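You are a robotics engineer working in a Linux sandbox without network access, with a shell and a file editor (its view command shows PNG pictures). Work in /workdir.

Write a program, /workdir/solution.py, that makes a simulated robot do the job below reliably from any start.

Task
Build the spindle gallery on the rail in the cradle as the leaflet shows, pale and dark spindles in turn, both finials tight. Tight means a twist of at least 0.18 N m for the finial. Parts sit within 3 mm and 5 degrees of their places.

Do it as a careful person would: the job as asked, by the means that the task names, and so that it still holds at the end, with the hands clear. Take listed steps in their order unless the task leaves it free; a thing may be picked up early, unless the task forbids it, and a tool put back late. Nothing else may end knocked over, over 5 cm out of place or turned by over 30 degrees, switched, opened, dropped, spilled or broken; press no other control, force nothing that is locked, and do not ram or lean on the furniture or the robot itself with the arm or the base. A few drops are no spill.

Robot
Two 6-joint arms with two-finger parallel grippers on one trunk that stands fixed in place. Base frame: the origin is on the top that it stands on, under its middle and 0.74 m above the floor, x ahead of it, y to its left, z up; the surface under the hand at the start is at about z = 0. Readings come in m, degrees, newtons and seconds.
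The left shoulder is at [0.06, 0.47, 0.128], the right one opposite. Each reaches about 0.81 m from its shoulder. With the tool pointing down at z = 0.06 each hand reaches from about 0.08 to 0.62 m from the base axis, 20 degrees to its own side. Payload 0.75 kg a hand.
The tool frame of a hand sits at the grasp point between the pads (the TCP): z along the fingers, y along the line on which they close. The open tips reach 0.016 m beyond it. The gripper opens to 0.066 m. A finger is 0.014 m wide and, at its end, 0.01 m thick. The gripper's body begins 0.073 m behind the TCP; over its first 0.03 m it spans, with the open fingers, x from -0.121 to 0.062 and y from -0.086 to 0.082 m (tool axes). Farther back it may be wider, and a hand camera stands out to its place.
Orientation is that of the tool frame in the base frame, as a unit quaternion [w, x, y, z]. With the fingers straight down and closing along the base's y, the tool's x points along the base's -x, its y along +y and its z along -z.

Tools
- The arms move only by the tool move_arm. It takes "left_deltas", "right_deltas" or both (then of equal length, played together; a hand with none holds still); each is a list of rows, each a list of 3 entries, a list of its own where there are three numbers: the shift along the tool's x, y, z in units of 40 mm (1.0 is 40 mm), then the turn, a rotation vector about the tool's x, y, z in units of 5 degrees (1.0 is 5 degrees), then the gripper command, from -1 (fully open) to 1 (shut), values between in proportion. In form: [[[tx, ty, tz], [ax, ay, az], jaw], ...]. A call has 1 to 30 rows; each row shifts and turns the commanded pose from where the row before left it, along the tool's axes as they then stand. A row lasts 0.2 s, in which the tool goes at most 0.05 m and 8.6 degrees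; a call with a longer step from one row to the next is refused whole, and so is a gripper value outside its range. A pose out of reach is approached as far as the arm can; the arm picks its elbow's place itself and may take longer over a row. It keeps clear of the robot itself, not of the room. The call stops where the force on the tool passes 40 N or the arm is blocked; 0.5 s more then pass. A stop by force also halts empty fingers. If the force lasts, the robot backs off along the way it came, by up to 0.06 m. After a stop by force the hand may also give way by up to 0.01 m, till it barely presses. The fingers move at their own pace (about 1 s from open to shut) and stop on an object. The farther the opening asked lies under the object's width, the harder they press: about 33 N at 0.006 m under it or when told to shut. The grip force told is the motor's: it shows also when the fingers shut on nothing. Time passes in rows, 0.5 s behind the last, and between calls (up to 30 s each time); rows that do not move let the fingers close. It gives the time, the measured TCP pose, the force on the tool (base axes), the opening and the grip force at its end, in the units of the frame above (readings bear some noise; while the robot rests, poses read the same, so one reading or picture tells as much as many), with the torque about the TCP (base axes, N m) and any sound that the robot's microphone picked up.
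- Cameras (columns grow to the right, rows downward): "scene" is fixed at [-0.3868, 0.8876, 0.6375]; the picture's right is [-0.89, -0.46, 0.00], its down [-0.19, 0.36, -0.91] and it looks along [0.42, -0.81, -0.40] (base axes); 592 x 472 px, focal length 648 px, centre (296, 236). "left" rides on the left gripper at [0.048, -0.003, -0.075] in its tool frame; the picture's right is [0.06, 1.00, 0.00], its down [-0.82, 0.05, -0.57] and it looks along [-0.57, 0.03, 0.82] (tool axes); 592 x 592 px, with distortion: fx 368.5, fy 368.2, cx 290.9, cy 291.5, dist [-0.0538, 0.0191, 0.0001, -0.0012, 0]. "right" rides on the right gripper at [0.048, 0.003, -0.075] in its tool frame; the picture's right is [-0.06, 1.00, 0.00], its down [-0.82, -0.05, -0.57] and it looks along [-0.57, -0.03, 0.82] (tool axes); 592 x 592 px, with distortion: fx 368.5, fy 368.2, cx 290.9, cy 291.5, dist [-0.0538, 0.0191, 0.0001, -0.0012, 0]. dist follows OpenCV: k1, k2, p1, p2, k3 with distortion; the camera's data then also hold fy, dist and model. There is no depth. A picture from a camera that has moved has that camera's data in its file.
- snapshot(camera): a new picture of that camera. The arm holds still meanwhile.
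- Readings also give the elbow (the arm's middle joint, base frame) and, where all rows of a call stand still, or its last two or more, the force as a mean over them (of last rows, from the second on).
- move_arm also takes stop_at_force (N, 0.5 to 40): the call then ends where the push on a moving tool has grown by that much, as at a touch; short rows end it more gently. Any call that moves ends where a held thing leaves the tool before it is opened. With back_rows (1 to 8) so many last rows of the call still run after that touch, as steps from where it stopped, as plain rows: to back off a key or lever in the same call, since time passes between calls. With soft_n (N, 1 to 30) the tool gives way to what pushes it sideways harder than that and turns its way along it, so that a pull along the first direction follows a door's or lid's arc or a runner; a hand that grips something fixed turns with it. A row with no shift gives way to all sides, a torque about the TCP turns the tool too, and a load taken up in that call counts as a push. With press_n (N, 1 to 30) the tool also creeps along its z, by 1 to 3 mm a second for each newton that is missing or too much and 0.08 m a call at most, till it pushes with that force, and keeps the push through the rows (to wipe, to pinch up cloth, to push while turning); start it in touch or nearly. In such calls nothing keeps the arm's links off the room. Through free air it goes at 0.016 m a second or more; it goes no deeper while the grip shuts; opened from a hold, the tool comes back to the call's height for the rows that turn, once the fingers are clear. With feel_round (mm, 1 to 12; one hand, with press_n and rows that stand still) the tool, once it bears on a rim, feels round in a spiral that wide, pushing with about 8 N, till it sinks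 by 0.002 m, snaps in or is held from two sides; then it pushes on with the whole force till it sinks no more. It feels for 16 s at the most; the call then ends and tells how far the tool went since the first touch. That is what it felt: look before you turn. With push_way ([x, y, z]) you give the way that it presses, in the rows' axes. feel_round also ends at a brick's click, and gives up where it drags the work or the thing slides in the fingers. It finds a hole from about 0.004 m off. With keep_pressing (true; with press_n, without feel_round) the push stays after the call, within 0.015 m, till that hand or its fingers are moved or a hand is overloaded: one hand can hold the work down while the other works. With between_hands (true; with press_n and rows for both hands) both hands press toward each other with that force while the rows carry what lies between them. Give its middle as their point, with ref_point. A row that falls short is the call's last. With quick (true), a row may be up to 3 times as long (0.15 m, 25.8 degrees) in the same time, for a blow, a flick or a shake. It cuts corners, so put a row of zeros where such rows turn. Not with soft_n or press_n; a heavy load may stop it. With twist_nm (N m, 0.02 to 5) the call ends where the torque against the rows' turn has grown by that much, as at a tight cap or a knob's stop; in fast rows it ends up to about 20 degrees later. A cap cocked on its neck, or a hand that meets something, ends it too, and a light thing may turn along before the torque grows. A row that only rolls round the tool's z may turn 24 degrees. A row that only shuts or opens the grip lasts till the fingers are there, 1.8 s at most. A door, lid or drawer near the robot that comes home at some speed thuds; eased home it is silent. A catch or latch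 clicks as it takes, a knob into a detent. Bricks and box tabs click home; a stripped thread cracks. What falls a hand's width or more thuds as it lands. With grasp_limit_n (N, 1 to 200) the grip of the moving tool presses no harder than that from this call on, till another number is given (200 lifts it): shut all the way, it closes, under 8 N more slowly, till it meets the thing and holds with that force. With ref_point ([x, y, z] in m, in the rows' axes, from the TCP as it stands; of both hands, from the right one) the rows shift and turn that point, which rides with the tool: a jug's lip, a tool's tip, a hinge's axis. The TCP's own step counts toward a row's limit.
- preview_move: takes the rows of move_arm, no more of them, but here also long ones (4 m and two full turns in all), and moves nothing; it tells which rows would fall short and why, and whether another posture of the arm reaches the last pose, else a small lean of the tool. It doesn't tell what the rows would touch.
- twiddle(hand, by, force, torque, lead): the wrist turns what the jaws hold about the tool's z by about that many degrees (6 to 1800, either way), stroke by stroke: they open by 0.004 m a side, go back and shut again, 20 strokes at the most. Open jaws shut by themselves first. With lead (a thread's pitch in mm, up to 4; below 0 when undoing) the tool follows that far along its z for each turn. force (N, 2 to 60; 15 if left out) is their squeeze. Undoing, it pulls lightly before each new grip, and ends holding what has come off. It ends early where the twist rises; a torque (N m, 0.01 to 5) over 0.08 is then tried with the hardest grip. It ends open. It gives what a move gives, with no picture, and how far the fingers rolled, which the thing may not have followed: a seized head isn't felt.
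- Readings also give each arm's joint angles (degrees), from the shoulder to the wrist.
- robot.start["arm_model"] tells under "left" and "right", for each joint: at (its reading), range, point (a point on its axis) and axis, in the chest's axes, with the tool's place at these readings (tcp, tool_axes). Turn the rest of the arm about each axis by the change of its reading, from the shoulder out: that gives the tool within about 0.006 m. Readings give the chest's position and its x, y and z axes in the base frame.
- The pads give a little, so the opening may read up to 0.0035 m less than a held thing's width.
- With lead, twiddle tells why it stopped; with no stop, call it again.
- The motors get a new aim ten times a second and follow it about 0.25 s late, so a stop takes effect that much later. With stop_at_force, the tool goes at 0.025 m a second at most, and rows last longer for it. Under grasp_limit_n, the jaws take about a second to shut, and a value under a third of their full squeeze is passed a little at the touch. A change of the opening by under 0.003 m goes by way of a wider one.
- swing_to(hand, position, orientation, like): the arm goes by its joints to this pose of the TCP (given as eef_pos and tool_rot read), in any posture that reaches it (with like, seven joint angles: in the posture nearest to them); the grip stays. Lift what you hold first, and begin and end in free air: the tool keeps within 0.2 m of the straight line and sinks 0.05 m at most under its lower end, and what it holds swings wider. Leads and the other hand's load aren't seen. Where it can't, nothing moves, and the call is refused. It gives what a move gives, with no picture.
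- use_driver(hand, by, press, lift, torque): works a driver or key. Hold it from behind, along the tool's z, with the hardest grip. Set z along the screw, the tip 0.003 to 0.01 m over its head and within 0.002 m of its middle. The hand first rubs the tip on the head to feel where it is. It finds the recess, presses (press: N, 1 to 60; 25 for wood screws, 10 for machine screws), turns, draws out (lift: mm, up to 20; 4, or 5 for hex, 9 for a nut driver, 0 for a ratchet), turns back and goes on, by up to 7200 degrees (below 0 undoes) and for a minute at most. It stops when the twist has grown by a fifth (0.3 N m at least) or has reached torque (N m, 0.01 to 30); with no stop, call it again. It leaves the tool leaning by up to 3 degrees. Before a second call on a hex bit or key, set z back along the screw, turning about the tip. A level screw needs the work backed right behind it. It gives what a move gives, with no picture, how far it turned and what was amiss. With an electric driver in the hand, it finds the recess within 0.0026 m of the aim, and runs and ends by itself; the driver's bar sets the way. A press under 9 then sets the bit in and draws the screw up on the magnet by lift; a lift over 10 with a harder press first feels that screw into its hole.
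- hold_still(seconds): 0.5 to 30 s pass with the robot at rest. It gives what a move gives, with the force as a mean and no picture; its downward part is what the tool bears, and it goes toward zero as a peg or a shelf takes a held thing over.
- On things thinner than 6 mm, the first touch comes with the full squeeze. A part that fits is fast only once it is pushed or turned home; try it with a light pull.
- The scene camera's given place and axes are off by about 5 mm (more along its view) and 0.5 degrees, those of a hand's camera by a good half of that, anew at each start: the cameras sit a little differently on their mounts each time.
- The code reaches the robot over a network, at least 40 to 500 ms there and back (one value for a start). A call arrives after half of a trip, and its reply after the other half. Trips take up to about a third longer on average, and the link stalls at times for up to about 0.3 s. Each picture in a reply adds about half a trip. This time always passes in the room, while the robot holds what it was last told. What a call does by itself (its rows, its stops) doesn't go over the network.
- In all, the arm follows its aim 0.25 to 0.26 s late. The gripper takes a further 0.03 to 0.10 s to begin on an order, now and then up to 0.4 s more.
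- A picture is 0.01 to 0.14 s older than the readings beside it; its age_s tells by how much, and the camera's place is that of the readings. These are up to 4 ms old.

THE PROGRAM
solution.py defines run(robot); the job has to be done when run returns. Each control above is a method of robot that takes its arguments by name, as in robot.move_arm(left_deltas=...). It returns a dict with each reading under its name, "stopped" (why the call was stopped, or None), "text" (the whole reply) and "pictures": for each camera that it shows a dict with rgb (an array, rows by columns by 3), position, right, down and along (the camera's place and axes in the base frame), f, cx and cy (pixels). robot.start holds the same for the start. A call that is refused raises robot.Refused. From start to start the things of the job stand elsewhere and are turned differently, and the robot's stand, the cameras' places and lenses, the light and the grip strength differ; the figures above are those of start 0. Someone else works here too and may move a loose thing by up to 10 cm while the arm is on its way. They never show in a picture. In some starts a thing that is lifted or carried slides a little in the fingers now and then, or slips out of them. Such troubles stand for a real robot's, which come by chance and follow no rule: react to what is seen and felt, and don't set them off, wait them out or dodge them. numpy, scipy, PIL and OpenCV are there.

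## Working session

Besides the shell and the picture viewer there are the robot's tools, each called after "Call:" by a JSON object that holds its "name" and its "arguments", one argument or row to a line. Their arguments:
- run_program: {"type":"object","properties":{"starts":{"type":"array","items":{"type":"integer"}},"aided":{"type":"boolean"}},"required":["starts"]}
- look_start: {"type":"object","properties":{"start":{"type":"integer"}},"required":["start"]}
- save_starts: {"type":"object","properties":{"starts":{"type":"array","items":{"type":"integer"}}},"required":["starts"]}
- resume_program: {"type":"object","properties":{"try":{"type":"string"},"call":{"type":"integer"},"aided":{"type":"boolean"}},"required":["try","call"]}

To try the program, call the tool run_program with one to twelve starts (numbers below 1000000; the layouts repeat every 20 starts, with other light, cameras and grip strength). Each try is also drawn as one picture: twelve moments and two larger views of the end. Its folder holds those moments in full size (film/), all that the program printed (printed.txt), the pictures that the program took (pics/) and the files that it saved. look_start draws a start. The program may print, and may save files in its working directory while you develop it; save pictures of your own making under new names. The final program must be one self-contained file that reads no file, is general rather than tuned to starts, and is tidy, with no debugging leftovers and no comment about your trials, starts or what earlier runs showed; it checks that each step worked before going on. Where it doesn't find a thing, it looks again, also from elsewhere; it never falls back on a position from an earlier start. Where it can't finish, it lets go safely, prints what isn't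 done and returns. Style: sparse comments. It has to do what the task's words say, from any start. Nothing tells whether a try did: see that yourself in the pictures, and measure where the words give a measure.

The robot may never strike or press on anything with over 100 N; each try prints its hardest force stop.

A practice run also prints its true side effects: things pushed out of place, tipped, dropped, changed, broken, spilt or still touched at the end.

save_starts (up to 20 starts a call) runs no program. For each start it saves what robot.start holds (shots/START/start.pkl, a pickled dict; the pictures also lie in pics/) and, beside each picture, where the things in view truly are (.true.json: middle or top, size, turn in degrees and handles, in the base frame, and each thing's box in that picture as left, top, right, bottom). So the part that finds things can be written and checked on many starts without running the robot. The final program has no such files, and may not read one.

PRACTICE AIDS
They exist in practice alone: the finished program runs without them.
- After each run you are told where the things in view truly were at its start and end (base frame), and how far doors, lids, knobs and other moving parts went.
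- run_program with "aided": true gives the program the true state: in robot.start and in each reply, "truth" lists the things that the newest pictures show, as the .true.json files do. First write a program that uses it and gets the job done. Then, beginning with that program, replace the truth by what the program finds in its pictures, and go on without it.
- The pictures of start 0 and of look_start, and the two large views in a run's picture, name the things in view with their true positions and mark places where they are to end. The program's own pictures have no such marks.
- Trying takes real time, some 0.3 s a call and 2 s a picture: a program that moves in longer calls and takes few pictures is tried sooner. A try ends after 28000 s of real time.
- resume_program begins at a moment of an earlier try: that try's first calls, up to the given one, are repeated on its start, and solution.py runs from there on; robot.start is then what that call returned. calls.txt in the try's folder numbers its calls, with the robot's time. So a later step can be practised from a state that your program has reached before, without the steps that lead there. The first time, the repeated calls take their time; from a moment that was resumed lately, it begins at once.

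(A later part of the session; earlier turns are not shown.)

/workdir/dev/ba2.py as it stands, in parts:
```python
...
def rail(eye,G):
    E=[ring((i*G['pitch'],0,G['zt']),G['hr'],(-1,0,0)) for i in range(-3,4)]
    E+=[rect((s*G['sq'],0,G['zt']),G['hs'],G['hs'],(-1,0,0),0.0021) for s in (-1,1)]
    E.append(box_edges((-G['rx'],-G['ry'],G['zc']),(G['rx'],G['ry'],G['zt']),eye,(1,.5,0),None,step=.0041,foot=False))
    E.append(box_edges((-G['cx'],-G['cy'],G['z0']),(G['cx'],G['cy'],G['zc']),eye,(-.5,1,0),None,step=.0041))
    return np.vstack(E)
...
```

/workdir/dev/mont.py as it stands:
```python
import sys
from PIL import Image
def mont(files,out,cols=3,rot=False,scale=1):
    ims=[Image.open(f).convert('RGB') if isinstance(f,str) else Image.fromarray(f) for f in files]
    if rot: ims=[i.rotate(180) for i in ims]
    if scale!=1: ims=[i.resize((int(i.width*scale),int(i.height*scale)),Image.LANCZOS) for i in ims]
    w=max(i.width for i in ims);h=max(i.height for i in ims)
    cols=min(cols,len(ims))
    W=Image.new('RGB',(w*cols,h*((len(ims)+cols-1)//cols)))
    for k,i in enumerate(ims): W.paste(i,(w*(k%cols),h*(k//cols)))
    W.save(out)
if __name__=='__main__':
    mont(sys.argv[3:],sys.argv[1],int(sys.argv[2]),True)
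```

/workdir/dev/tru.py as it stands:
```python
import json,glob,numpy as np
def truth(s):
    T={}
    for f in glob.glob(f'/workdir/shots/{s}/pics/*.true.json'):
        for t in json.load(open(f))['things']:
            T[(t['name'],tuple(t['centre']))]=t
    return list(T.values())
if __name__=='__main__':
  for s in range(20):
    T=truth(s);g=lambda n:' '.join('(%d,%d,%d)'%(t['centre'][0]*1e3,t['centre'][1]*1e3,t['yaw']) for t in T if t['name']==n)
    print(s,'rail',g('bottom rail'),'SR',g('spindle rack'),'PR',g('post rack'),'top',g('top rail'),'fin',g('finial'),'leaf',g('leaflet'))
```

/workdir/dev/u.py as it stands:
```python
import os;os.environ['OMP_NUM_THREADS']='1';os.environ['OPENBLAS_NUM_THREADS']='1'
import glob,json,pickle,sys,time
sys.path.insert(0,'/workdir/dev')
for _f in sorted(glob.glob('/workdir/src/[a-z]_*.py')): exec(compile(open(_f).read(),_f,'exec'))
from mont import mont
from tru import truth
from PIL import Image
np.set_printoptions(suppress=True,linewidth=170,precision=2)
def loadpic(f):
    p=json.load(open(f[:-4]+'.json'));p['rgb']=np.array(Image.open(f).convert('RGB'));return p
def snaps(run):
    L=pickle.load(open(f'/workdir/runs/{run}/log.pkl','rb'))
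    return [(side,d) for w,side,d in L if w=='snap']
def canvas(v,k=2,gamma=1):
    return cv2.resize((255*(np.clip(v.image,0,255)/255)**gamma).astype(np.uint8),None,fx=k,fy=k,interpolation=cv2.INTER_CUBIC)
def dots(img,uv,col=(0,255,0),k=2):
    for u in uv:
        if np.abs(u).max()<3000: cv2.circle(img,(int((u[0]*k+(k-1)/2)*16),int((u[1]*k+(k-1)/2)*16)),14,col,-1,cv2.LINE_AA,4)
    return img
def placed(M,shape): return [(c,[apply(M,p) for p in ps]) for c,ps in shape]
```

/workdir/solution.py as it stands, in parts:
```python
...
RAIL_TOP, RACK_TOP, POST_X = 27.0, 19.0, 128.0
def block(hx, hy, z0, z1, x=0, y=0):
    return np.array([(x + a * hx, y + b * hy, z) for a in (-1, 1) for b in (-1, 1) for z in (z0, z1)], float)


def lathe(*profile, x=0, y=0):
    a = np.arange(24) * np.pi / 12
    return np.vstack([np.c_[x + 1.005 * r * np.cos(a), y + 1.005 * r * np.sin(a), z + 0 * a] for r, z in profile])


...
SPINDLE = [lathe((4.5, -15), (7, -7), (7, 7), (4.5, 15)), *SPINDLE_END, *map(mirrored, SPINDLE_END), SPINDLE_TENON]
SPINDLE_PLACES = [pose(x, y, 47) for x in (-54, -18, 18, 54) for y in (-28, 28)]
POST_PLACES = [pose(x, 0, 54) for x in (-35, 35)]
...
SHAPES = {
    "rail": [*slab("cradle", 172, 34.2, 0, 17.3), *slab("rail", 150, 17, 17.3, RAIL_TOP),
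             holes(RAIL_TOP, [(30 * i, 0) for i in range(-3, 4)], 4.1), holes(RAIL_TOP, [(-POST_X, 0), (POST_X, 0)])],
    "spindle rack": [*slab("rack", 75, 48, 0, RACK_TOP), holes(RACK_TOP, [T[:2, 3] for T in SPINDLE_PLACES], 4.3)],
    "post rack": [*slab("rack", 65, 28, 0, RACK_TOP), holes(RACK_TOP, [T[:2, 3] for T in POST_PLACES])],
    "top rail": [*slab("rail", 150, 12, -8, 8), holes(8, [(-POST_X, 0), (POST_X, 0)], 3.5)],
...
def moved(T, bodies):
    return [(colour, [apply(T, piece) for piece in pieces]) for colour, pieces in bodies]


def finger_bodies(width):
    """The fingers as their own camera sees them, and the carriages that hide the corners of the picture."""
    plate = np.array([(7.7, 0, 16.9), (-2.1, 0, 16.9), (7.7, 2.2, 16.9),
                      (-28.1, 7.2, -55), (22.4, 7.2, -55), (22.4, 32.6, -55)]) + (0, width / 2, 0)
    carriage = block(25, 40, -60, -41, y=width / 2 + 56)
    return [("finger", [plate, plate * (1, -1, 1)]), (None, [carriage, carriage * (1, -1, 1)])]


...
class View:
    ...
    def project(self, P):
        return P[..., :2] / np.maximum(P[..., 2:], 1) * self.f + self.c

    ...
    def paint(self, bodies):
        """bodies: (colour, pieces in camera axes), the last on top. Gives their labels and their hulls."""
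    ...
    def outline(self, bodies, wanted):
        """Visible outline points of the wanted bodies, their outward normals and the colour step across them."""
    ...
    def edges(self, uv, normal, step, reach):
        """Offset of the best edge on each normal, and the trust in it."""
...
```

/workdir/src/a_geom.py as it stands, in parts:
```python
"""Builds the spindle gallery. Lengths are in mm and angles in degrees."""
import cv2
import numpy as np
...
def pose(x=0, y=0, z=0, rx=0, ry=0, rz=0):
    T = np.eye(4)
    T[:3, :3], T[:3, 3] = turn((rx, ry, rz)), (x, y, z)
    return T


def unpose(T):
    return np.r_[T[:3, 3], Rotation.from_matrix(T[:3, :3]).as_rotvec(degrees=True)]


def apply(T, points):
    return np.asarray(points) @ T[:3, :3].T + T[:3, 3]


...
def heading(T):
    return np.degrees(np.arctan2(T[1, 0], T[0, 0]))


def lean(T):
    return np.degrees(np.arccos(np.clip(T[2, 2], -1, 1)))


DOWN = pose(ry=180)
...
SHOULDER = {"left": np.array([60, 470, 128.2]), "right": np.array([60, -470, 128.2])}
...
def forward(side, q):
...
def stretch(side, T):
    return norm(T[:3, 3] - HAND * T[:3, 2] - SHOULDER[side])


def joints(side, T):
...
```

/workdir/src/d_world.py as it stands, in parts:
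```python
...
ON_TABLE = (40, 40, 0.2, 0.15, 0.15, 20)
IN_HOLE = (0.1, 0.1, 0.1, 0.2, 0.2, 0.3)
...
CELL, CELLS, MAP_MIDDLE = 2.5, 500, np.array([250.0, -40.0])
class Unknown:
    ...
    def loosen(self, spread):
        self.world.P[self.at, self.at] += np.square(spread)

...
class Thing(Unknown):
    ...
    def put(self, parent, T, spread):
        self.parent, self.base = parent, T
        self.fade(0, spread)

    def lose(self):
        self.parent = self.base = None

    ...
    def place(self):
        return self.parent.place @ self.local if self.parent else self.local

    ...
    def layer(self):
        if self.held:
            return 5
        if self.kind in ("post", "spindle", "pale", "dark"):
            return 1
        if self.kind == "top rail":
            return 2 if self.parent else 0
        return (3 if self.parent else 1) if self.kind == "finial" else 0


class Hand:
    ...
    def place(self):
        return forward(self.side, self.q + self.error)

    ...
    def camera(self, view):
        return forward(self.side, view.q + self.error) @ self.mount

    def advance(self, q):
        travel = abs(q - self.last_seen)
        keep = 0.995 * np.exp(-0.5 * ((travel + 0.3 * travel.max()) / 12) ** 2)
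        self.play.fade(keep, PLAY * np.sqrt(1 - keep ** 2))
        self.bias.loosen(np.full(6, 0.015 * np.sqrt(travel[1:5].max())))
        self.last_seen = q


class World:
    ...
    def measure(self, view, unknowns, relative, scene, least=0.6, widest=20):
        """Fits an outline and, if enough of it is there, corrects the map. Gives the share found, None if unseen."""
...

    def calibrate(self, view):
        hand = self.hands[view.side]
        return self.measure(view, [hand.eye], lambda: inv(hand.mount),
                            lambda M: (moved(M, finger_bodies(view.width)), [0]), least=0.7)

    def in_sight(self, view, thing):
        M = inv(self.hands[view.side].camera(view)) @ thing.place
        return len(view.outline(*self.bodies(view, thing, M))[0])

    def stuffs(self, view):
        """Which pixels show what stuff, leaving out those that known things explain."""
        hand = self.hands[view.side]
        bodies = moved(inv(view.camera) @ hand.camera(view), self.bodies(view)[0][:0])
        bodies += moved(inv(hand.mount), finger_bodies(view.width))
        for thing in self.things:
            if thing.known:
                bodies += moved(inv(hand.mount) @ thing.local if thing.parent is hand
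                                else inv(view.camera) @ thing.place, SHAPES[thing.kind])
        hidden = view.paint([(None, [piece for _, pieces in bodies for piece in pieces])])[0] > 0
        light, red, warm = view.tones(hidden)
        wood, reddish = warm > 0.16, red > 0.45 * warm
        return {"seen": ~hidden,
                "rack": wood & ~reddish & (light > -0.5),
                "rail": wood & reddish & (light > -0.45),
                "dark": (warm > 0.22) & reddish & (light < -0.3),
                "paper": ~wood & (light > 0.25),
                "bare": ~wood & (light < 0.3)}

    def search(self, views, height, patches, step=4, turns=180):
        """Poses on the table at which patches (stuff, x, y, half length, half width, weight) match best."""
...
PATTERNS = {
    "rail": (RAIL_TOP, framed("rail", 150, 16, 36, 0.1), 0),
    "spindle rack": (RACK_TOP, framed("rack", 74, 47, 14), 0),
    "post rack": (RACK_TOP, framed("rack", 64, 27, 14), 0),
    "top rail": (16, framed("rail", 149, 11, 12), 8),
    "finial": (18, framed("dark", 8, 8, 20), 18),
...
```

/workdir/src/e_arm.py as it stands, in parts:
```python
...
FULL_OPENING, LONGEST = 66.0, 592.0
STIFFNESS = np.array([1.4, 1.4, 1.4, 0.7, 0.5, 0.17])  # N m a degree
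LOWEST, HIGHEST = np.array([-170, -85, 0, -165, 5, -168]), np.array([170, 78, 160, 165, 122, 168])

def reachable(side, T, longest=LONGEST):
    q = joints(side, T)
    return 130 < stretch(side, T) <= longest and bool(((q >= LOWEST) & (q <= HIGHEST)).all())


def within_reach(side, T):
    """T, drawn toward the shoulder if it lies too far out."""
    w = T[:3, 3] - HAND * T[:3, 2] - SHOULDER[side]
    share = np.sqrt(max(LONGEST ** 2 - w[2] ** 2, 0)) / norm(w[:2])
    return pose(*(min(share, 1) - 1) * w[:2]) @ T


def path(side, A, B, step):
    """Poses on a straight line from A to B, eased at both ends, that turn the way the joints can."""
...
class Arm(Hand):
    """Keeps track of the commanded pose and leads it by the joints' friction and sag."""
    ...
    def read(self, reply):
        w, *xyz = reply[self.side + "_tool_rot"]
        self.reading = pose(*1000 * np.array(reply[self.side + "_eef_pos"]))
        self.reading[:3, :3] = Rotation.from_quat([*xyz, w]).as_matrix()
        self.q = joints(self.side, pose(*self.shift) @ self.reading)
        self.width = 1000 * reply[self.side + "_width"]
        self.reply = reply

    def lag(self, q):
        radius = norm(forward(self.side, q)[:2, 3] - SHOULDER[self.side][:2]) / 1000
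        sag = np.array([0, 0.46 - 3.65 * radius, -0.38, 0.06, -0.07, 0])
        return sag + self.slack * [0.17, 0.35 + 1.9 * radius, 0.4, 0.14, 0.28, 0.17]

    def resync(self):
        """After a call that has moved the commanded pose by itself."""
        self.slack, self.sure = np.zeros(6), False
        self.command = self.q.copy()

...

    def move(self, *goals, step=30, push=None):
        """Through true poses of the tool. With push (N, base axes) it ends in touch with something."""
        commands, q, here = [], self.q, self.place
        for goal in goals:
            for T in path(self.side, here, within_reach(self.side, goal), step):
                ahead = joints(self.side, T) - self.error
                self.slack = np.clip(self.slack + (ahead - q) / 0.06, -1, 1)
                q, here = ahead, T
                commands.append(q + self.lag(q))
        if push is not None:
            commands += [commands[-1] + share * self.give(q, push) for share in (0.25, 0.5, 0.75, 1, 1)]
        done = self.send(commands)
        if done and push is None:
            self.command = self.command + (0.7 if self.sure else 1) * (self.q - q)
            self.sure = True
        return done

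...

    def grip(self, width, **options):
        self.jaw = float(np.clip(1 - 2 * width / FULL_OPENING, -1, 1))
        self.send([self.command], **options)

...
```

```bash
cd /workdir; cat > dev/t.py <<'E'
exec(open('dev/u.py').read())
L=pickle.load(open('runs/008_start1/log.pkl','rb'))
for q,c,r in L[:30]:
    print(forward('right',q)[:3,3].round(1),(forward('right',c)-forward('right',q))[:3,3].round(1),(c-q).round(2),r['right_ft_force'],r['right_ft_torque'],(r['stopped'] or '')[:150])
print(L[2][2]['text'])
E
python dev/t.py
```

```text
[ 149.2 -200.6   16.5] [-0.3  1.5 -2.1] [ 0.16  0.33  0.12  0.   -0.81 -0.05] [0.4, 0.8, 2.2] [-0.18, 0.01, 0.02] 
[ 149.1 -200.7   16.3] [ 0.6  1.3 -6.9] [ 0.11  1.19  0.28 -0.29 -1.65  0.3 ] [-3.7, -7.3, 32.0] [-0.22, 0.01, 0.01] 
[ 147.6 -199.6   16.4] [0. 0. 0.] [0. 0. 0. 0. 0. 0.] [0.1, 0.3, -0.2] [0.14, -0.02, -0.02] stopped in row 3 (right hand): the force on the tool passed its limit at 47 N (the readings are from after the stop); the commanded pose is now the me
[ 148.3 -199.6   16.4] [0. 0. 0.] [0. 0. 0. 0. 0. 0.] [-0.6, -1.5, 5.1] [0.13, -0.11, 0.09] stopped in row 3 (right hand): the force on the tool passed its limit at 58 N (the readings are from after the stop); the commanded pose is now the me
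[ 148.1 -199.5   16.4] [0. 0. 0.] [0. 0. 0. 0. 0. 0.] [0.7, -0.8, 5.4] [0.14, -0.16, -0.03] stopped in row 3 (right hand): the force on the tool passed its limit at 47 N (the readings are from after the stop); the commanded pose is now the me
[ 145.8 -198.5   16.5] [-1.5  0.2 -0.1] [ 0.3  -0.02  0.06  0.   -0.03  0.11] [0.8, -1.5, -0.4] [0.08, -0.05, 0.02] 
[ 150.9 -200.4   16.3] [ 1.  -0.4  0.1] [-0.21 -0.02  0.   -0.    0.02  0.03] [-0.5, -0.8, -0.5] [0.12, -0.09, 0.04] 
[ 150.3 -200.3   16.4] [-4.5 -6.  -3.7] [ 0.43  0.14  0.81  0.09  0.29 -0.05] [6.1, 6.5, 9.2] [-0.1, -0.05, -0.06] 
[ 150.6 -194.4   19.9] [-0.3  1.7  0.3] [ 0.3   0.17 -0.3  -0.32  0.09  0.36] [-0.8, -4.2, -0.7] [0.14, -0.08, 0.0] 
[ 146.3 -194.6   18.9] [-1.7 -3.7 -2.4] [ 0.11  0.1   0.51 -0.03  0.05  0.19] [0.8, 0.6, 1.0] [0.05, 0.01, 0.0] 
[ 152.7 -197.5   18.4] [-1.1 -3.2 -2. ] [ 0.04  0.12  0.37 -0.08  0.15  0.07] [1.1, 2.4, 2.2] [-0.15, 0.08, -0.02] 
[ 148.8 -201.1   18.3] [-2.4 -3.3 -1.9] [0.09 0.14 0.32 0.29 0.4  0.08] [-0.6, -0.2, 1.4] [0.17, -0.06, 0.05] 
[ 150.8 -193.6   18.3] [-1.  -1.  -1.8] [ 0.15  0.11  0.34 -0.04 -0.41  0.44] [-0.8, -1.3, 2.4] [-0.12, 0.11, -0.02] 
[ 149.2 -195.9   17.9] [-1.1 -3.6 -1.5] [ 0.    0.08  0.29 -0.05  0.45  0.55] [0.1, 1.3, 0.5] [0.12, -0.03, 0.06] 
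[ 149.4 -197.4   18.1] [-1.3 -2.1 -1.7] [ 0.09  0.19  0.2   0.05  0.18 -0.35] [0.0, 1.4, 2.5] [-0.09, 0.03, -0.06] 
[140.4  -8.5  20.4] [ 1.  -0.9 -5.8] [-0.09  0.77  0.03 -0.84 -0.35  0.83] [-3.0, -7.7, 18.8] [-0.36, 0.09, 0.08] 
[140.7  -7.4  20.7] [ -1.   -1.7 -11. ] [ 0.13  1.44  0.02 -0.93 -0.42  0.64] [-3.3, -12.5, 23.4] [-0.4, 0.09, 0.04] 
[140.6  -6.7  20.5] [0. 0. 0.] [0. 0. 0. 0. 0. 0.] [-0.2, 0.8, 0.3] [-0.17, 0.0, 0.01] stopped in row 4 (right hand): the force on the tool passed its limit at 42 N (the readings are from after the stop); the commanded pose is now the me
[141.6  -4.1  20.6] [0. 0. 0.] [0. 0. 0. 0. 0. 0.] [0.2, 2.1, 1.6] [-0.13, -0.01, 0.01] stopped in row 4 (right hand): the force on the tool passed its limit at 40 N (the readings are from after the stop); the commanded pose is now the me
[141.9  -1.6  20.4] [0. 0. 0.] [0. 0. 0. 0. 0. 0.] [0.1, 2.1, 0.3] [-0.17, 0.04, 0.01] stopped in row 4 (right hand): the force on the tool passed its limit at 40 N (the readings are from after the stop); the commanded pose is now the me
[139.9  -1.3  20.6] [-4.5  0.8 -0.2] [ 0.37  0.03  0.03  7.04 -0.11 -7.12] [1.6, 0.4, 0.0] [0.07, 0.01, -0.02] 
[142.1  -2.   20.1] [ 6.3 -0.8  0.3] [-0.81  0.   -0.03  1.57 -0.07 -2.06] [-3.6, 1.2, 2.8] [0.11, 0.09, -0.01] 
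[144.3  -2.3  20.5] [-3.6 -5.8 -5.8] [ 0.21  0.05  0.99  3.31 -0.09 -3.36] [2.6, 8.2, 2.6] [0.16, -0.11, -0.05] 
[144.1   0.6  23.4] [-1.1  4.2  2.8] [ 0.06  0.1  -0.49  5.52 -0.34 -5.92] [-0.9, -4.7, -0.4] [0.08, -0.05, 0.05] 
[143.3  -0.3  22.1] [-1.7 -1.2 -1.7] [ 0.13  0.04  0.37  2.16 -0.35 -2.08] [0.8, 2.5, 0.8] [-0.15, -0.02, 0.02] 
[143.7  -0.8  21.7] [-1.5 -0.9 -1.3] [ 0.06  0.04  0.26  3.56 -0.25 -4.09] [0.7, 2.7, 0.2] [-0.12, 0.06, -0.03] 
[142.4  -2.6  20.5] [-1.6 -3.  -3.3] [ 0.04  0.11  0.22  2.09  0.57 -2.51] [1.3, 3.9, 2.9] [0.24, -0.01, -0.04] 
[143.2   1.9  24.2] [-0.2  0.4 -0.5] [-0.07  0.11  0.    6.8  -0.21 -7.12] [0.9, 2.6, 0.8] [-0.17, 0.02, -0.02] 
[140.9  -1.7  20.9] [ 1.   0.1 -0.5] [-0.27  0.11 -0.02  5.64 -0.12 -5.83] [0.2, 1.5, 0.5] [0.14, -0.04, -0.02] 
[140.9  -1.9  20.7] [ 1.   0.3 -0.3] [-0.23  0.1   0.04  4.37 -0.33 -4.67] [-0.3, -0.7, 0.0] [0.08, -0.01, 0.04] 
clock: 34.1
left_eef_pos: [0.2998, 0.2511, 0.225]
left_tool_rot: [0.004, -0.001, 1.0, -0.006]
left_ft_force: [2.3, -1.6, 0.2]
left_mean force: [1.05, -0.62, -0.43]
left_ft_torque: [0.06, 0.01, 0.01]
left_width: 0.0657
left_grasp_force: 0.1
left_joint angles: [42.3, -7.1, 0.0, 98.7, 0.2, 87.6, 42.3]
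left_elbow: [0.0733, 0.4561, 0.4326]
right_eef_pos: [0.1476, -0.1996, 0.0164]
right_tool_rot: [-0.002, -0.501, 0.866, 0.003]
right_ft_force: [0.1, 0.3, -0.2]
right_mean force: [-4.64, -11.72, 42.02]
right_ft_torque: [0.14, -0.02, -0.02]
right_width: 0.0002
right_grasp_force: 0.1
right_joint angles: [71.7, 1.9, 0.0, 132.4, 0.6, 45.8, 11.2]
right_elbow: [0.0803, -0.404, 0.4244]
right joints allow a turn about the tool's z of: [160.0, -180.0]
chest position: [0.0, -0.0001, 0.1281]
chest axes: [[1.0, 0.0, 0.0], [0.0, 1.0, 0.0], [0.0, 0.0, 1.0]]
stops so far: 1, the hardest at 47 N
stopped in row 3 (right hand): the force on the tool passed its limit at 47 N (the readings are from after the stop); the commanded pose is now the measured one
```

```bash
cd /workdir; python - <<'E'
s=open('src/e_arm.py').read()
s=s.replace("STIFFNESS = np.array([1.4, 1.4, 1.4, 0.7, 0.5, 0.17])  # N m a degree\n","")
s=s.replace("LOWEST, HIGHEST = np.array([-170, -85, 0, -165, 5, -168])","LOWEST, HIGHEST = np.array([-170, -85, 0, -150, 12, -165])").replace("np.array([170, 78, 160, 165, 122, 168])","np.array([170, 78, 160, 150, 120, 165])")
a=s.index("    def move(self");b=s.index("    def grip(self")
s=s[:a]+'''    def move(self, *goals, step=30, **options):
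        """Through true poses of the tool. False if something stopped it."""
        commands, q, here = [], self.q, self.place
        for goal in goals:
            for T in path(self.side, here, within_reach(self.side, goal), step):
                ahead = joints(self.side, T) - self.error
                self.slack = np.clip(self.slack + (ahead - q) / 0.06, -1, 1)
                q, here = ahead, T
                commands.append(q + self.lag(q))
        done = self.send(commands, **options)
        if done and not options:
            self.command = self.command + (0.6 if self.sure else 1) * (self.q - q)
            self.sure = True
        return done

'''+s[b:]
open('src/e_arm.py','w').write(s)
s=open('src/d_world.py').read()
a=s.index("    def calibrate");b=s.index("    def in_sight")
s=s[:a]+'''    def calibrate(self, view):
        hand = self.hands[view.side]
        (colour, plates), carriages = finger_bodies(view.width)
        for plate in plates:
            self.measure(view, [hand.eye], lambda: inv(hand.mount),
                         lambda M: (moved(M, [(colour, [plate]), carriages]), [0]), least=0.8)

'''+s[b:]
s=s.replace('''        bodies = moved(inv(view.camera) @ hand.camera(view), self.bodies(view)[0][:0])
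        bodies += moved''','''        bodies = moved''')
open('src/d_world.py','w').write(s)
E
cat > src/f_plan.py <<'E'
# ---------------------------------------------------------------- room to move


def solid(x, y, z, hx, hy, hz, radius=0, rx=0):
    """A box, rounded out by radius, with points along its edges."""
    half = np.array([hx, hy, hz], float)
    points = []
    for k in range(3):
        for corner in block(hx, hy, -hz, hz):
            line = np.tile(corner, (min(int(half[k] / 4) + 2, 40), 1))
            line[:, k] = np.linspace(-half[k], half[k], len(line))
            points.append(line)
    return pose(x, y, z, rx), half, radius, np.unique(np.vstack(points), axis=0)


SPINDLE_SOLIDS = [solid(0, 0, 0, 0, 0, 21, 7), solid(0, 0, 0, 0, 0, 34, 4)]
SOLIDS = {
    "rail": [solid(0, 0, 9, 172, 34, 9), solid(0, 0, 22, 150, 17, 5)],
    "spindle rack": [solid(0, 0, 10, 75, 48, 9)],
    "post rack": [solid(0, 0, 10, 65, 28, 9)],
    "top rail": [solid(0, 0, 0, 150, 12, 8)],
    "leaflet": [solid(0, 67, 132, 214, 0, 148, 3, -26.8), solid(0, 163, 132, 214, 0, 136, 3, 12.5)],
    "post": [solid(0, 0, -7, 11, 11, 28), solid(0, 0, 0, 0, 0, 45, 3)],
    "spindle": SPINDLE_SOLIDS, "pale": SPINDLE_SOLIDS, "dark": SPINDLE_SOLIDS,
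    "finial": [solid(0, 0, 0, 0, 0, 4, 14)],
}
ROBOT_SOLIDS = [solid(0, 0, 30, 0, 0, 20, 55), solid(-70, 0, 300, 60, 0, 300, 40),
                *[solid(60, y, 90, 0, 0, 70, 60) for y in (-470, 470)],
                *[solid(60, y, 0, 70, 70, 10, 5) for y in (-470, 470)]]
FINGER_SLICES = ((17, 2, 8, 0, 8), (2, -13, 13, 1.5, 13), (-13, -30, 18, 3, 19), (-30, -50, 24, 4.5, 26),
                 (-50, -73, 32, 6, 29))


@lru_cache(None)
def hand_solids(width):
    fingers = [solid(0, s * (width + y0 + y1) / 2, (z0 + z1) / 2, hx, (y1 - y0) / 2, (z0 - z1) / 2)
               for z0, z1, hx, y0, y1 in FINGER_SLICES for s in (-1, 1)]
    return fingers + [solid(0, 0, -95, 42, max(74, width / 2 + 53), 22, 2), solid(48, 0, -83, 14, 15, 12, 2),
                      solid(-81, 0, -113, 41, 30, 37, 2), solid(0, 0, -190, 0, 0, 50, 50)]


class Crowd:
    """Solids that keep their places to one another."""

    def __init__(self, placed):
        solids = [(T @ S, half, radius, points) for T, group in placed for S, half, radius, points in group]
        self.frames = np.array([inv(s[0]) for s in solids])
        self.half, self.radius = np.array([s[1] for s in solids]), np.array([s[2] for s in solids])
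        self.points = np.vstack([apply(s[0], s[3]) for s in solids])
        self.padding = np.concatenate([np.full(len(s[3]), s[2]) for s in solids])

    def distance(self, points, padding):
        local = points @ self.frames[:, :3, :3].transpose(0, 2, 1) + self.frames[:, None, :3, 3]
        outside = norm(np.maximum(abs(local) - self.half[:, None], 0), axis=-1)
        return (outside - self.radius[:, None] - padding).min(initial=200)

    def gap(self, other, T):
        """The least distance to another crowd that stands at T; none if that one reaches into the table."""
        points = apply(T, other.points)
        if (points[:, 2] - other.padding).min() < 0:
            return 0
        near = norm(self.points - T[:3, 3], axis=1) < 250
        return min(self.distance(points, other.padding),
                   other.distance(apply(inv(T), self.points[near]), self.padding[near]))


def obstacles(world, but=None):
    return Crowd([(np.eye(4), ROBOT_SOLIDS)] + [(t.place, SOLIDS[t.kind]) for t in world.things
                                                if t.known and not t.held and t is not but])


# For each part: its width, the opening to reach round it, the height of the grip on it, the step of its symmetry.
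GRIPS = {"post": (22, 42, 0, 90), "pale": (14, 30, 2, 15), "dark": (14, 30, 2, 15),
         "top rail": (24, 46, 2, 180), "finial": (28, 48, 0, 15)}
TILTS = (0, 10, 15, 20, 25, 30, 35, 40, 45)


def grasp(kind, tilt, roll=0):
    """The tool in the part's frame, leaning by tilt with its camera side low."""
    return pose(z=GRIPS[kind][2]) @ pose(rx=roll) @ pose(ry=-tilt) @ DOWN @ pose(x=-1, z=-11)


def variants(kind, T):
    """The poses in which a part looks the same as at T."""
    same = [T @ pose(rz=yaw) for yaw in range(0, 360, GRIPS[kind][3])]
    return same + [S @ pose(rx=180) for S in same] if kind in ("pale", "dark") and lean(T) > 45 else same


def strain(side, T, room, hand, rise):
    """What speaks against bringing the tool down to T from rise above it."""
    if not (reachable(side, T, 582) and reachable(side, pose(z=rise) @ T)):
        return np.inf
    gap = room.gap(hand, T)
    if gap > 0.5:
        gap = min(gap, *(room.gap(hand, pose(z=z) @ T) for z in (12, 25, 45)))
    if gap <= 0.5:
        return np.inf
    q = joints(side, T)
    return (30 / (1 + gap) + max(stretch(side, T) - 555, 0) / 8 + max(35 - q[4], 0) / 6
            + (q[5] / 100) ** 2 + (q[3] / 60) ** 2)


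def best_variant(side, kind, T, G, room, width, rise):
    hand = Crowd([(np.eye(4), hand_solids(width))])
    return min(((strain(side, V @ G, room, hand, rise), V) for V in variants(kind, T)), key=lambda c: c[0])


def plan(world, parts, goal, leans, start=None):
    """The cheapest (cost, side, part, its pose, grasp, its pose at the goal) that brings one of the parts to goal."""
    kind = parts[0].kind
    width, opening = GRIPS[kind][:2]
    rooms = {part: obstacles(world, but=part) for part in parts}
    best = (np.inf,)
    for tilt, roll in leans:
        G, cost = grasp(kind, tilt, roll), abs(tilt) / 5 + abs(roll) / 2
        for side in SHOULDER:
            if cost >= best[0]:
                continue
            there, end = best_variant(side, kind, goal, G, rooms[parts[0]], width + 8, 30)
            for part in parts if cost + there < best[0] else ():
                here, begin = best_variant(side, kind, part.place if start is None else start, G, rooms[part], opening, 40)
                if cost + there + here < best[0]:
                    best = cost + there + here, side, part, begin, G, end
    return best if best[0] < np.inf else None


E
sed -i 's/^import cv2$/from functools import lru_cache\n\nimport cv2/' src/a_geom.py
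cat > src/g_job.py <<'E'
# ---------------------------------------------------------------- the job

LOOKOUTS = ((170, 140, 0), (280, 160, 0), (270, 340, 0), (80, 250, 0), (140, 260, -90), (200, 10, 0),
            (380, 280, 0), (330, 450, 0), (170, 400, -60))
# For each part: how far its foot lies below its middle, and how far it sinks from the first touch to its seat.
FOOT = {"post": (49, 14), "pale": (38, 10), "dark": (38, 10), "top rail": (8, 27), "finial": (18, 11)}


class Trouble(Exception):
    pass


class Job:
    def __init__(self, robot):
        self.robot, self.world = robot, World()
        self.arms = {side: Arm(robot, self.world, side) for side in SHOULDER}
        self.rail, self.spindle_rack, self.post_rack, self.top, self.leaflet = (
            Thing(self.world, kind) for kind in ("rail", "spindle rack", "post rack", "top rail", "leaflet"))
        self.posts = [Thing(self.world, "post") for _ in POST_PLACES]
        self.spindles = [Thing(self.world, "spindle") for _ in SPINDLE_PLACES]
        self.finials = [Thing(self.world, "finial") for _ in range(2)]
        for rack, parts, places in ((self.post_rack, self.posts, POST_PLACES),
                                    (self.spindle_rack, self.spindles, SPINDLE_PLACES)):
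            for part, T in zip(parts, places):
                part.put(rack, T, IN_HOLE)
        self.views, self.busy = [], None

    # Moving about

    def load(self, arm):
        return next((t for t in self.world.things if t.parent is arm), None)

    def travel(self, arm, goal):
        """Up, across at the lowest height that is clear, and down."""
        if self.busy not in (arm, None):
            self.park(self.busy)
        self.busy, part = arm, self.load(arm)
        hand = Crowd([(np.eye(4), hand_solids(round(arm.width)))] + ([(part.local, SOLIDS[part.kind])] if part else []))
        room, here, routes = obstacles(self.world), arm.place, []
        for z in np.arange(max(here[2, 3], goal[2, 3]), 345, 20):
            A, B = (within_reach(arm.side, pose(z=z - T[2, 3]) @ T) for T in (here, goal))
            routes.append((min(room.gap(hand, T) for T in path(arm.side, A, B, 20)), A, B))
            if routes[-1][0] > 15:
                break
        _, A, B = max(routes, key=lambda r: r[0], default=(0, here, goal))
        legs = [T for T, end in ((A, here), (B, goal)) if norm(T - end) > 1]
        if not arm.move(*legs, goal, step=30 if part else 40):
            raise Trouble("the arm was stopped on its way")

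    def park(self, arm):
        self.busy = None
        self.travel(arm, pose(300, SHOULDER[arm.side][1], 290) @ DOWN)
        self.busy = None

    # Finding things

    def lookout(self, side, index):
        arm, sign = self.arms[side], 1 if side == "left" else -1
        x, y, yaw = LOOKOUTS[index]
        if arm.width < 64 and not self.load(arm):
            arm.grip(FULL_OPENING)
        self.travel(arm, pose(x, sign * y, 300, rz=sign * yaw) @ DOWN)
        view = arm.look()
        if arm.width > 64:
            self.world.calibrate(view)
        self.anchor(view)
        self.views.append(view)

    def anchor(self, view):
        self.arms[view.side].advance(view.q)
        view.camera = self.arms[view.side].camera(view)
        if self.rail.known and self.world.in_sight(view, self.rail) > 150:
            self.world.observe(view, self.rail, least=0.7)

    def locate(self, thing):
        """Searches the pictures at hand for a thing and checks what it finds against its outline."""
        height, patches, z = PATTERNS[thing.kind]
        turns = {"leaflet": 360, "finial": 1}.get(thing.kind, 180)
        thing.lose()
        for score, T in self.world.search(self.views, height, patches, turns=turns):
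            if score < 0.5:
                break
            thing.put(None, T @ pose(z=z), ON_TABLE)
            if thing.kind == "leaflet":
                return True
            for view in sorted(self.views, key=lambda v: -self.world.in_sight(v, thing))[:2]:
                self.arms[view.side].advance(view.q)
                if (self.world.observe(view, thing, least=0.7, widest=10) or 0) >= 0.7:
                    return True
            thing.lose()
        return False

    def find(self, thing, near):
        """Looks from one place after another, the nearest first."""
        spots = [(side, i) for side in SHOULDER for i in range(len(LOOKOUTS))]
        spots.sort(key=lambda s: np.hypot(LOOKOUTS[s[1]][0] + 40 - near[0],
                                          LOOKOUTS[s[1]][1] * (1 if s[0] == "left" else -1) - near[1]))
        for spot in spots:
            self.lookout(*spot)
            if self.locate(thing):
                return
        raise Trouble(f"the {thing.kind} is nowhere to be seen")

    def survey(self):
        for arm in self.arms.values():
            arm.move(pose(z=max(290 - arm.place[2, 3], 5)) @ arm.place)
        self.park(self.arms["left"])
        for side in ("right", "left"):
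            for index in (3, 2, 1, 0):
                self.lookout(side, index)
        if not self.locate(self.rail):
            self.find(self.rail, MAP_MIDDLE)
        for view in sorted(self.views, key=lambda v: -self.world.in_sight(v, self.rail)) * 2:
            self.anchor(view)
        for thing in (self.leaflet, self.spindle_rack, self.post_rack, self.top, *self.finials):
            if not self.locate(thing):
                self.find(thing, MAP_MIDDLE)
        self.sort_spindles()

    def sort_spindles(self):
        """Tells the rack's places apart: three dark spindles, four pale ones and an empty hole."""
        arm, rack, tones = self.arms["left"], self.spindle_rack, [[] for _ in self.spindles]
        for dx, dy in ((-20, 0), (10, 40), (10, -40), (-50, 0)):
            self.travel(arm, pose(rack.place[0, 3] + dx, rack.place[1, 3] + dy, 250) @ DOWN)
            view = arm.look()
            self.see(view, rack)
            to_camera = inv(view.camera)
            order = sorted(range(len(self.spindles)), key=lambda i: -norm((to_camera @ self.spindles[i].place)[:3, 3]))
            bodies = moved(to_camera @ rack.place, SHAPES[rack.kind][1:2])
            for i in order:
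                bodies += moved(to_camera @ self.spindles[i].place, [("hole", [lathe((3, -28))]), ("pale", SPINDLE[:3])])
            hidden = [(None, pieces) for _, pieces in moved(inv(arm.mount), finger_bodies(view.width))]
            light = np.log(view.image + 10).mean(-1)
            labels = view.paint(bodies + hidden)[0]
            wood = np.median(light[labels == 1])
            for k, i in enumerate(order):
                hole = view.paint(bodies[:2 * k + 2] + [(None, [])] + bodies[2 * k + 3:] + hidden)[0] == 2 * k + 2
                body = labels == 2 * k + 3
                if hole.sum() > 12 and body.sum() > 60:
                    tones[i].append((np.median(light[body]) - wood, np.median(light[hole]) - wood))
            if all(tones):
                body, hole = np.array([np.mean(t, 0) for t in tones]).T
                order = np.argsort(body)
                rest = order[3:][np.argsort(hole[order[3:]])]
                print("sort", body.round(2), hole.round(2))
                if body[order[3]] - body[order[2]] > 0.2 and hole[rest[1]] - hole[rest[0]] > 0.15:
                    for i, spindle in enumerate(self.spindles):
                        spindle.kind = "dark" if i in order[:3] else "pale"
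                    self.spindles.pop(rest[0]).lose()
                    return
        raise Trouble("the spindles cannot be told apart")

    def see(self, view, thing):
        """Brings a loose thing's place up to date."""
        thing.loosen((1.5, 1.5, 0, 0, 0, 0.7))
        share = self.world.observe(view, thing)
        if share is None or share < 0.6:
            raise Trouble(f"the {thing.kind} is not where it was")

    # Handling parts

    def pick(self, arm, part, begin, G):
        width, opening = GRIPS[part.kind][:2]
        support = part.parent or part
        G = inv(part.place) @ begin @ G
        self.travel(arm, pose(z=max(145 - (part.place @ G)[2, 3], 60)) @ part.place @ G)
        arm.grip(opening)
        for height in (35, 12, 0):
            self.see(arm.look(), support)
            arm.move(pose(z=height) @ part.place @ G, step=15)
        for _ in range(3):
            self.see(arm.look(), support)
            off = unpose(inv(part.place @ G) @ arm.place)
            if norm(off[:2]) < 1.5 and abs(off[2]) < 2:
                break
            arm.move(part.place @ G)
        arm.grip(0)
        if abs(arm.width + 1 - width) > 2.5:
            raise Trouble(f"the fingers missed the {part.kind}")
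        local = inv(arm.place) @ part.place
        local[1, 3] = 0
        part.put(arm, local, (1.5, 1, 1.5, 2, 3, 2 if GRIPS[part.kind][3] > 15 else 0.1))
        arm.move(pose(z=16) @ arm.place, step=8)
        arm.move(pose(z=35) @ arm.place, step=15)
        self.check_hold(arm.look(), part)

    def check_hold(self, view, part):
        part.loosen((0.2, 0.05, 0.2, 0.1, 0.4, 0.05))
        share = self.world.observe(view, part, least=0.55)
        if share is None or share < 0.55:
            raise Trouble(f"the {part.kind} has moved in the fingers")

    def offset(self, arm, part, seat):
        """Takes a picture; gives the place of the held part's foot over its seat, and its turn from there."""
        view = arm.look()
        self.check_hold(view, part)
        self.world.observe(view, self.rail)
        foot = pose(z=-FOOT[part.kind][0])
        return unpose(inv(self.rail.place @ seat @ foot) @ part.place @ foot)

    def fit(self, arm, part, end):
        seat, depth = inv(self.rail.place) @ end, FOOT[part.kind][1]

        def tool(height):
            return self.rail.place @ seat @ pose(z=height) @ inv(part.local)

        self.travel(arm, tool(depth + 22))
        for attempt in range(6):
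            off = self.offset(arm, part, seat)
            for height in (9, 5, 4, 4, 4):
                arm.move(tool(depth + height), step=10)
                off = self.offset(arm, part, seat)
                print("  hover", off.round(1))
                if height < 9 and norm(off[:2]) < 0.7:
                    break
            arm.move(tool(depth + 1), tool(-4), step=1.5, stop_at_force=14)
            off = self.offset(arm, part, seat)
            print("  pushed", off.round(1))
            if off[2] < (1.2 if part.kind != "finial" else depth):
                return seat
            arm.move(tool(depth + 14), step=8)
        raise Trouble(f"the {part.kind} does not go into its seat")

    def let_go(self, arm, part, parent, T):
        arm.grip(GRIPS[part.kind][0] + 10)
        part.put(parent, T, IN_HOLE)
        arm.move(pose(z=50) @ arm.place, step=15)

    def mount(self, parts, seat, leans):
        found = plan(self.world, parts, self.rail.place @ seat, leans)
        if not found:
            raise Trouble(f"no way to bring the {parts[0].kind} to its seat")
        cost, side, part, begin, G, end = found
        print(part.kind, side, round(cost, 1), "lean", round(180 - lean(G)), "yaws", round(heading(begin)), round(heading(end)))
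        arm = self.arms[side]
        self.pick(arm, part, begin, G)
        seat = self.fit(arm, part, end)
        if part.kind == "finial":
            self.screw(arm, part, seat)
        self.let_go(arm, part, self.rail, seat)

    def screw(self, arm, part, seat):
        for _ in range(4):
            reply = self.robot.twiddle(hand=arm.side, by=1800, force=15, torque=0.25, lead=1.0)
            print(reply["text"].split("chest axes")[1][60:], reply[arm.side + "_eef_pos"])
            arm.read(reply)
            arm.resync()
            arm.look()
            if reply["stopped"]:
                break

    def loose(self, things, kind=None):
        return [t for t in things if t.parent is not self.rail and t.kind == (kind or t.kind)]

    def build(self):
        self.survey()
        leans = [(tilt, 0) for tilt in TILTS]
        rightward = 1 if self.rail.place[1, 0] < 0 else -1
        for x in (-POST_X, POST_X):
            self.mount(self.loose(self.posts), pose(rightward * x, 0, 62), leans)
        for kind, places in (("pale", (90, 30, -30, -90)), ("dark", (60, 0, -60))):
            for x in places:
                self.mount(self.loose(self.spindles, kind), pose(rightward * x, 0, 55), leans)
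        self.mount([self.top], pose(z=91), [(tilt, roll) for tilt in TILTS[:6] for roll in (0, -4, 4, -8, 8)])
        for x in (POST_X, -POST_X):
            self.mount(self.loose(self.finials), pose(rightward * x, 0, 117), [(0, 0)])


def run(robot):
    job = Job(robot)
    try:
        job.build()
    except Trouble as trouble:
        print("Not done:", trouble)
E
cat > dev/dbg.py <<'E'


# ---- debug
import os, time, pickle, builtins
_T0=time.time();_LOG=open('dbg.txt','w');_N=[0];_CLK=[0]
def _p(*a):
    print_(*a,file=_LOG);_LOG.flush()
print_=builtins.print
def print(*a):
    _p('##',*a)
    if str(a[0]).startswith(('Not','!')): print_(*a)
np.set_printoptions(suppress=True,linewidth=200,precision=2)
_look=Arm.look
def look(self):
    v=_look(self);_N[0]+=1;v.n=_N[0];v.marks=None
    _p('look',v.n,self.side,'t',self.reply['clock'],'at',self.place[:3,3].round(1),'w',round(self.width,1))
    if SAVE: pickle.dump((self.world.x,self.world.P,[(t.kind,getattr(t.parent,'side',None) or (t.parent and self.world.things.index(t.parent)),t.base) for t in self.world.things],v.q,v.width,self.side),open(f'st{v.n:03d}.pkl','wb'))
    return v
Arm.look=look
_fit=View.fit
def fit(self,M0,S,scene,widest=20):
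    r=_fit(self,M0,S,scene,widest);x,S1,share,n=r
    self.last=(x,S,S1,share,n)
    if n>=12:
        P,N,st=self.outline(*scene(M0@pose(*x)))
        if len(P):
            uv=self.project(P);off,tr=self.edges(uv,N,st,2);ok=(tr>.5)&(abs(off)<1.2)
            if self.marks is None: self.marks=[]
            self.marks.append((uv,ok))
            im=cv2.resize(np.clip(self.image,0,255).astype(np.uint8),None,fx=2,fy=2,interpolation=cv2.INTER_LINEAR)
            for uv,ok in self.marks[-3:]:
                for u,o in zip(uv,ok): cv2.circle(im,(int((u[0]*2+.5)*16),int((u[1]*2+.5)*16)),18,(0,255,0) if o else (255,0,0),-1,cv2.LINE_AA,4)
            cv2.imwrite(f'v{self.n:03d}.jpg',im[::-1,::-1,::-1],[1,85])
    return r
View.fit=fit
_obs=World.observe
def observe(self,view,thing,**k):
    s=_obs(self,view,thing,**k);x,S,S1,share,n=view.last
    _p('   fit',view.n,thing.kind,'held' if thing.held else '',s if s is None else round(s,2),n,'step',x,'sd',np.sqrt(np.diag(S1)),*(['local',unpose(inv(DOWN)@thing.local)] if thing.held else []))
    return s
World.observe=observe
_send=Arm.send
def send(self,commands,**o):
    r=_send(self,commands,**o)
    _p('   send',self.side[0],len(commands),o or '','->',self.place[:3,3].round(1),'F',self.reply[self.side+'_ft_force'],'w',round(self.width,1),(self.reply['stopped'] or '')[:130])
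    return r
Arm.send=send
_loc=Job.locate
def locate(self,t):
    r=_loc(self,t);_p('locate',t.kind,r,*([t.place[:3,3].round(1),round(heading(t.place),1)] if r else []));return r
Job.locate=locate
_run=run
def run(robot):
    try: _run(robot)
    finally: print_('real',round(time.time()-_T0),'cpu',round(time.process_time()),'looks',_N[0])
SAVE=True
E
cat > b.sh <<'E'
cd /workdir; cat src/[a-z]_*.py > solution.py; [ "$1" = final ] || cat dev/dbg.py >> solution.py; python -m pyflakes solution.py 2>/dev/null; python -c "import ast;ast.parse(open('solution.py').read())"; wc -l solution.py
E
sh b.sh
cat > dev/t.py <<'E'
exec(open('dev/u.py').read())
def world(s,stage):
    W=World();T=truth(s);P={}
    def add(kind,M,parent=None):
        t=Thing(W,kind);t.put(parent,M,IN_HOLE);P.setdefault(kind,[]).append(t);return t
    for t in T:
        c=np.array(t['centre'])*1e3;k={'bottom rail':'rail','corner post':'post','pale spindle':'pale','dark spindle':'dark'}.get(t['name'],t['name'])
        if k=='leaflet': add(k,pose(c[0],c[1],rz=t['yaw'])@pose(y=-96.5))
        else: add(k,pose(c[0],c[1],0 if k in('rail','post rack','spindle rack') else c[2],rz=t['yaw']))
    return W,P
if __name__=='__main__':
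  for s in range(20):
    W,P=world(s,0);rail=P['rail'][0];t0=time.time();out=[];leans=[(t,0) for t in TILTS]
    seq=[('post',x,62,leans) for x in(-128,128)]+[('pale',x,55,leans) for x in(90,30,-30,-90)]+[('dark',x,55,leans) for x in(60,0,-60)]+[('top rail',0,91,[(tilt, roll) for tilt in TILTS[:6] for roll in (0, -4, 4, -8, 8)])]+[('finial',x,117,[(0,0)]) for x in(128,-128)]
    for k,x,z,L in seq:
        parts=[t for t in P.get(k,[]) if t.parent is None]
        if not parts: out.append('-');continue
        f=plan(W,parts,rail.place@pose(x,0,z),L)
        if f: out.append('%s%s%d/%.0f'%(k[:2],f[1][0].upper(),round(180-lean(f[4])),f[0]));f[2].put(rail,pose(x,0,z),IN_HOLE)
        else: out.append(k[:2]+'NONE');parts[0].put(rail,pose(x,0,z),IN_HOLE)
    print(s,' '.join(out),round(time.time()-t0))
E
cp dev/t.py dev/pl.py; python dev/t.py
```

```text
1106 solution.py
0 poR0/3 poR0/3 paL35/14 paL20/8 paL10/5 paL0/4 daR15/10 daL15/7 daL0/4 toR4/7 fiR0/3 fiR0/6 22
1 poR0/3 poR0/2 paL35/14 paL20/8 paL10/5 paL0/4 daL25/13 daL15/7 daL0/4 toR4/8 fiR0/6 fiR0/11 21
2 poR15/6 poR0/2 paR40/14 paL30/11 paL15/7 paL0/6 daR30/19 daL25/12 daL10/6 toR0/6 fiR0/3 fiNONE 23
3 poR10/5 poR0/2 paL40/15 paL25/9 paL10/6 paL0/5 daL30/18 daL20/9 daL0/5 toNONE fiR0/3 fiNONE 22
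4 poR20/7 - paL25/10 paL15/6 paL0/3 paL0/4 daL20/10 daL10/6 daL0/4 toR0/4 fiR0/3 fiNONE 22
5 poR15/6 poR0/2 paL45/18 paL30/11 paL15/7 paL0/5 daNONE daL25/11 daL10/6 toR0/5 fiR0/3 fiNONE 22
6 poR10/5 poR0/2 paL20/9 paL0/5 paL0/3 paL0/7 daL10/7 daL0/4 daL0/4 toR0/5 fiR0/3 fiNONE 24
7 poR35/12 poR0/2 paL15/8 paL0/4 paL0/4 paL0/5 daL10/6 daL0/4 daL0/4 toL0/6 fiR0/3 - 25
8 poR20/7 poR0/2 paL30/11 paL15/6 paL0/3 paL0/4 daL20/10 daL10/6 daL0/4 toR4/7 fiR0/6 - 28
9 poR35/11 poR0/2 paL15/8 paL0/4 paL0/4 paL0/5 daL10/6 daL0/4 daL0/4 - fiR0/3 fiL0/6 25
10 poR15/6 poR0/2 paL45/17 paL30/11 paL15/7 paL0/6 daR30/23 daL25/11 daL10/6 toL30/12 fiR0/3 fiNONE 26
11 poR0/2 poR0/2 paR25/11 paL20/7 paL0/4 paL0/4 daL25/11 daL10/7 daL0/5 toR0/5 fiR0/3 fiR0/5 25
12 poR0/3 poR0/2 paL35/13 paL20/8 paL10/5 paL0/4 daL25/13 daL15/7 daL0/4 toR0/4 fiR0/3 - 23
13 poR20/7 poR0/2 paL25/11 paL15/6 paL0/3 paL0/4 daL20/10 daL10/6 daL0/4 toR0/7 fiR0/3 - 30
14 poR10/5 poR0/4 paL20/8 paL10/5 paL0/3 paL0/4 daL10/7 daL0/6 daL0/6 toL0/3 fiR0/4 fiNONE 28
15 poR15/6 poR0/2 paL25/10 paL10/5 paL0/3 paL0/4 daL15/8 daL0/4 daL0/4 toR0/5 fiR0/3 fiNONE 25
16 poR0/3 poR0/4 paL35/13 paL20/8 paL10/5 paL0/4 daL25/13 daL15/8 daL0/4 toR0/5 fiR0/3 fiR0/6 29
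17 poR35/11 poR0/2 paL15/8 paL0/4 paL0/4 paL0/5 daL10/6 daL0/4 daL0/4 toL10/7 fiR0/3 fiL0/5 22
18 poR20/7 - paL25/10 paL15/6 paL0/3 paL0/4 daL20/10 daL10/6 daL0/4 toR4/7 fiR0/3 fiNONE 29
19 poR40/13 poR0/2 paL20/10 paL10/6 paL0/3 paL0/4 daL15/8 daL0/4 daL0/4 toL15/10 fiR0/4 fiNONE 29
```

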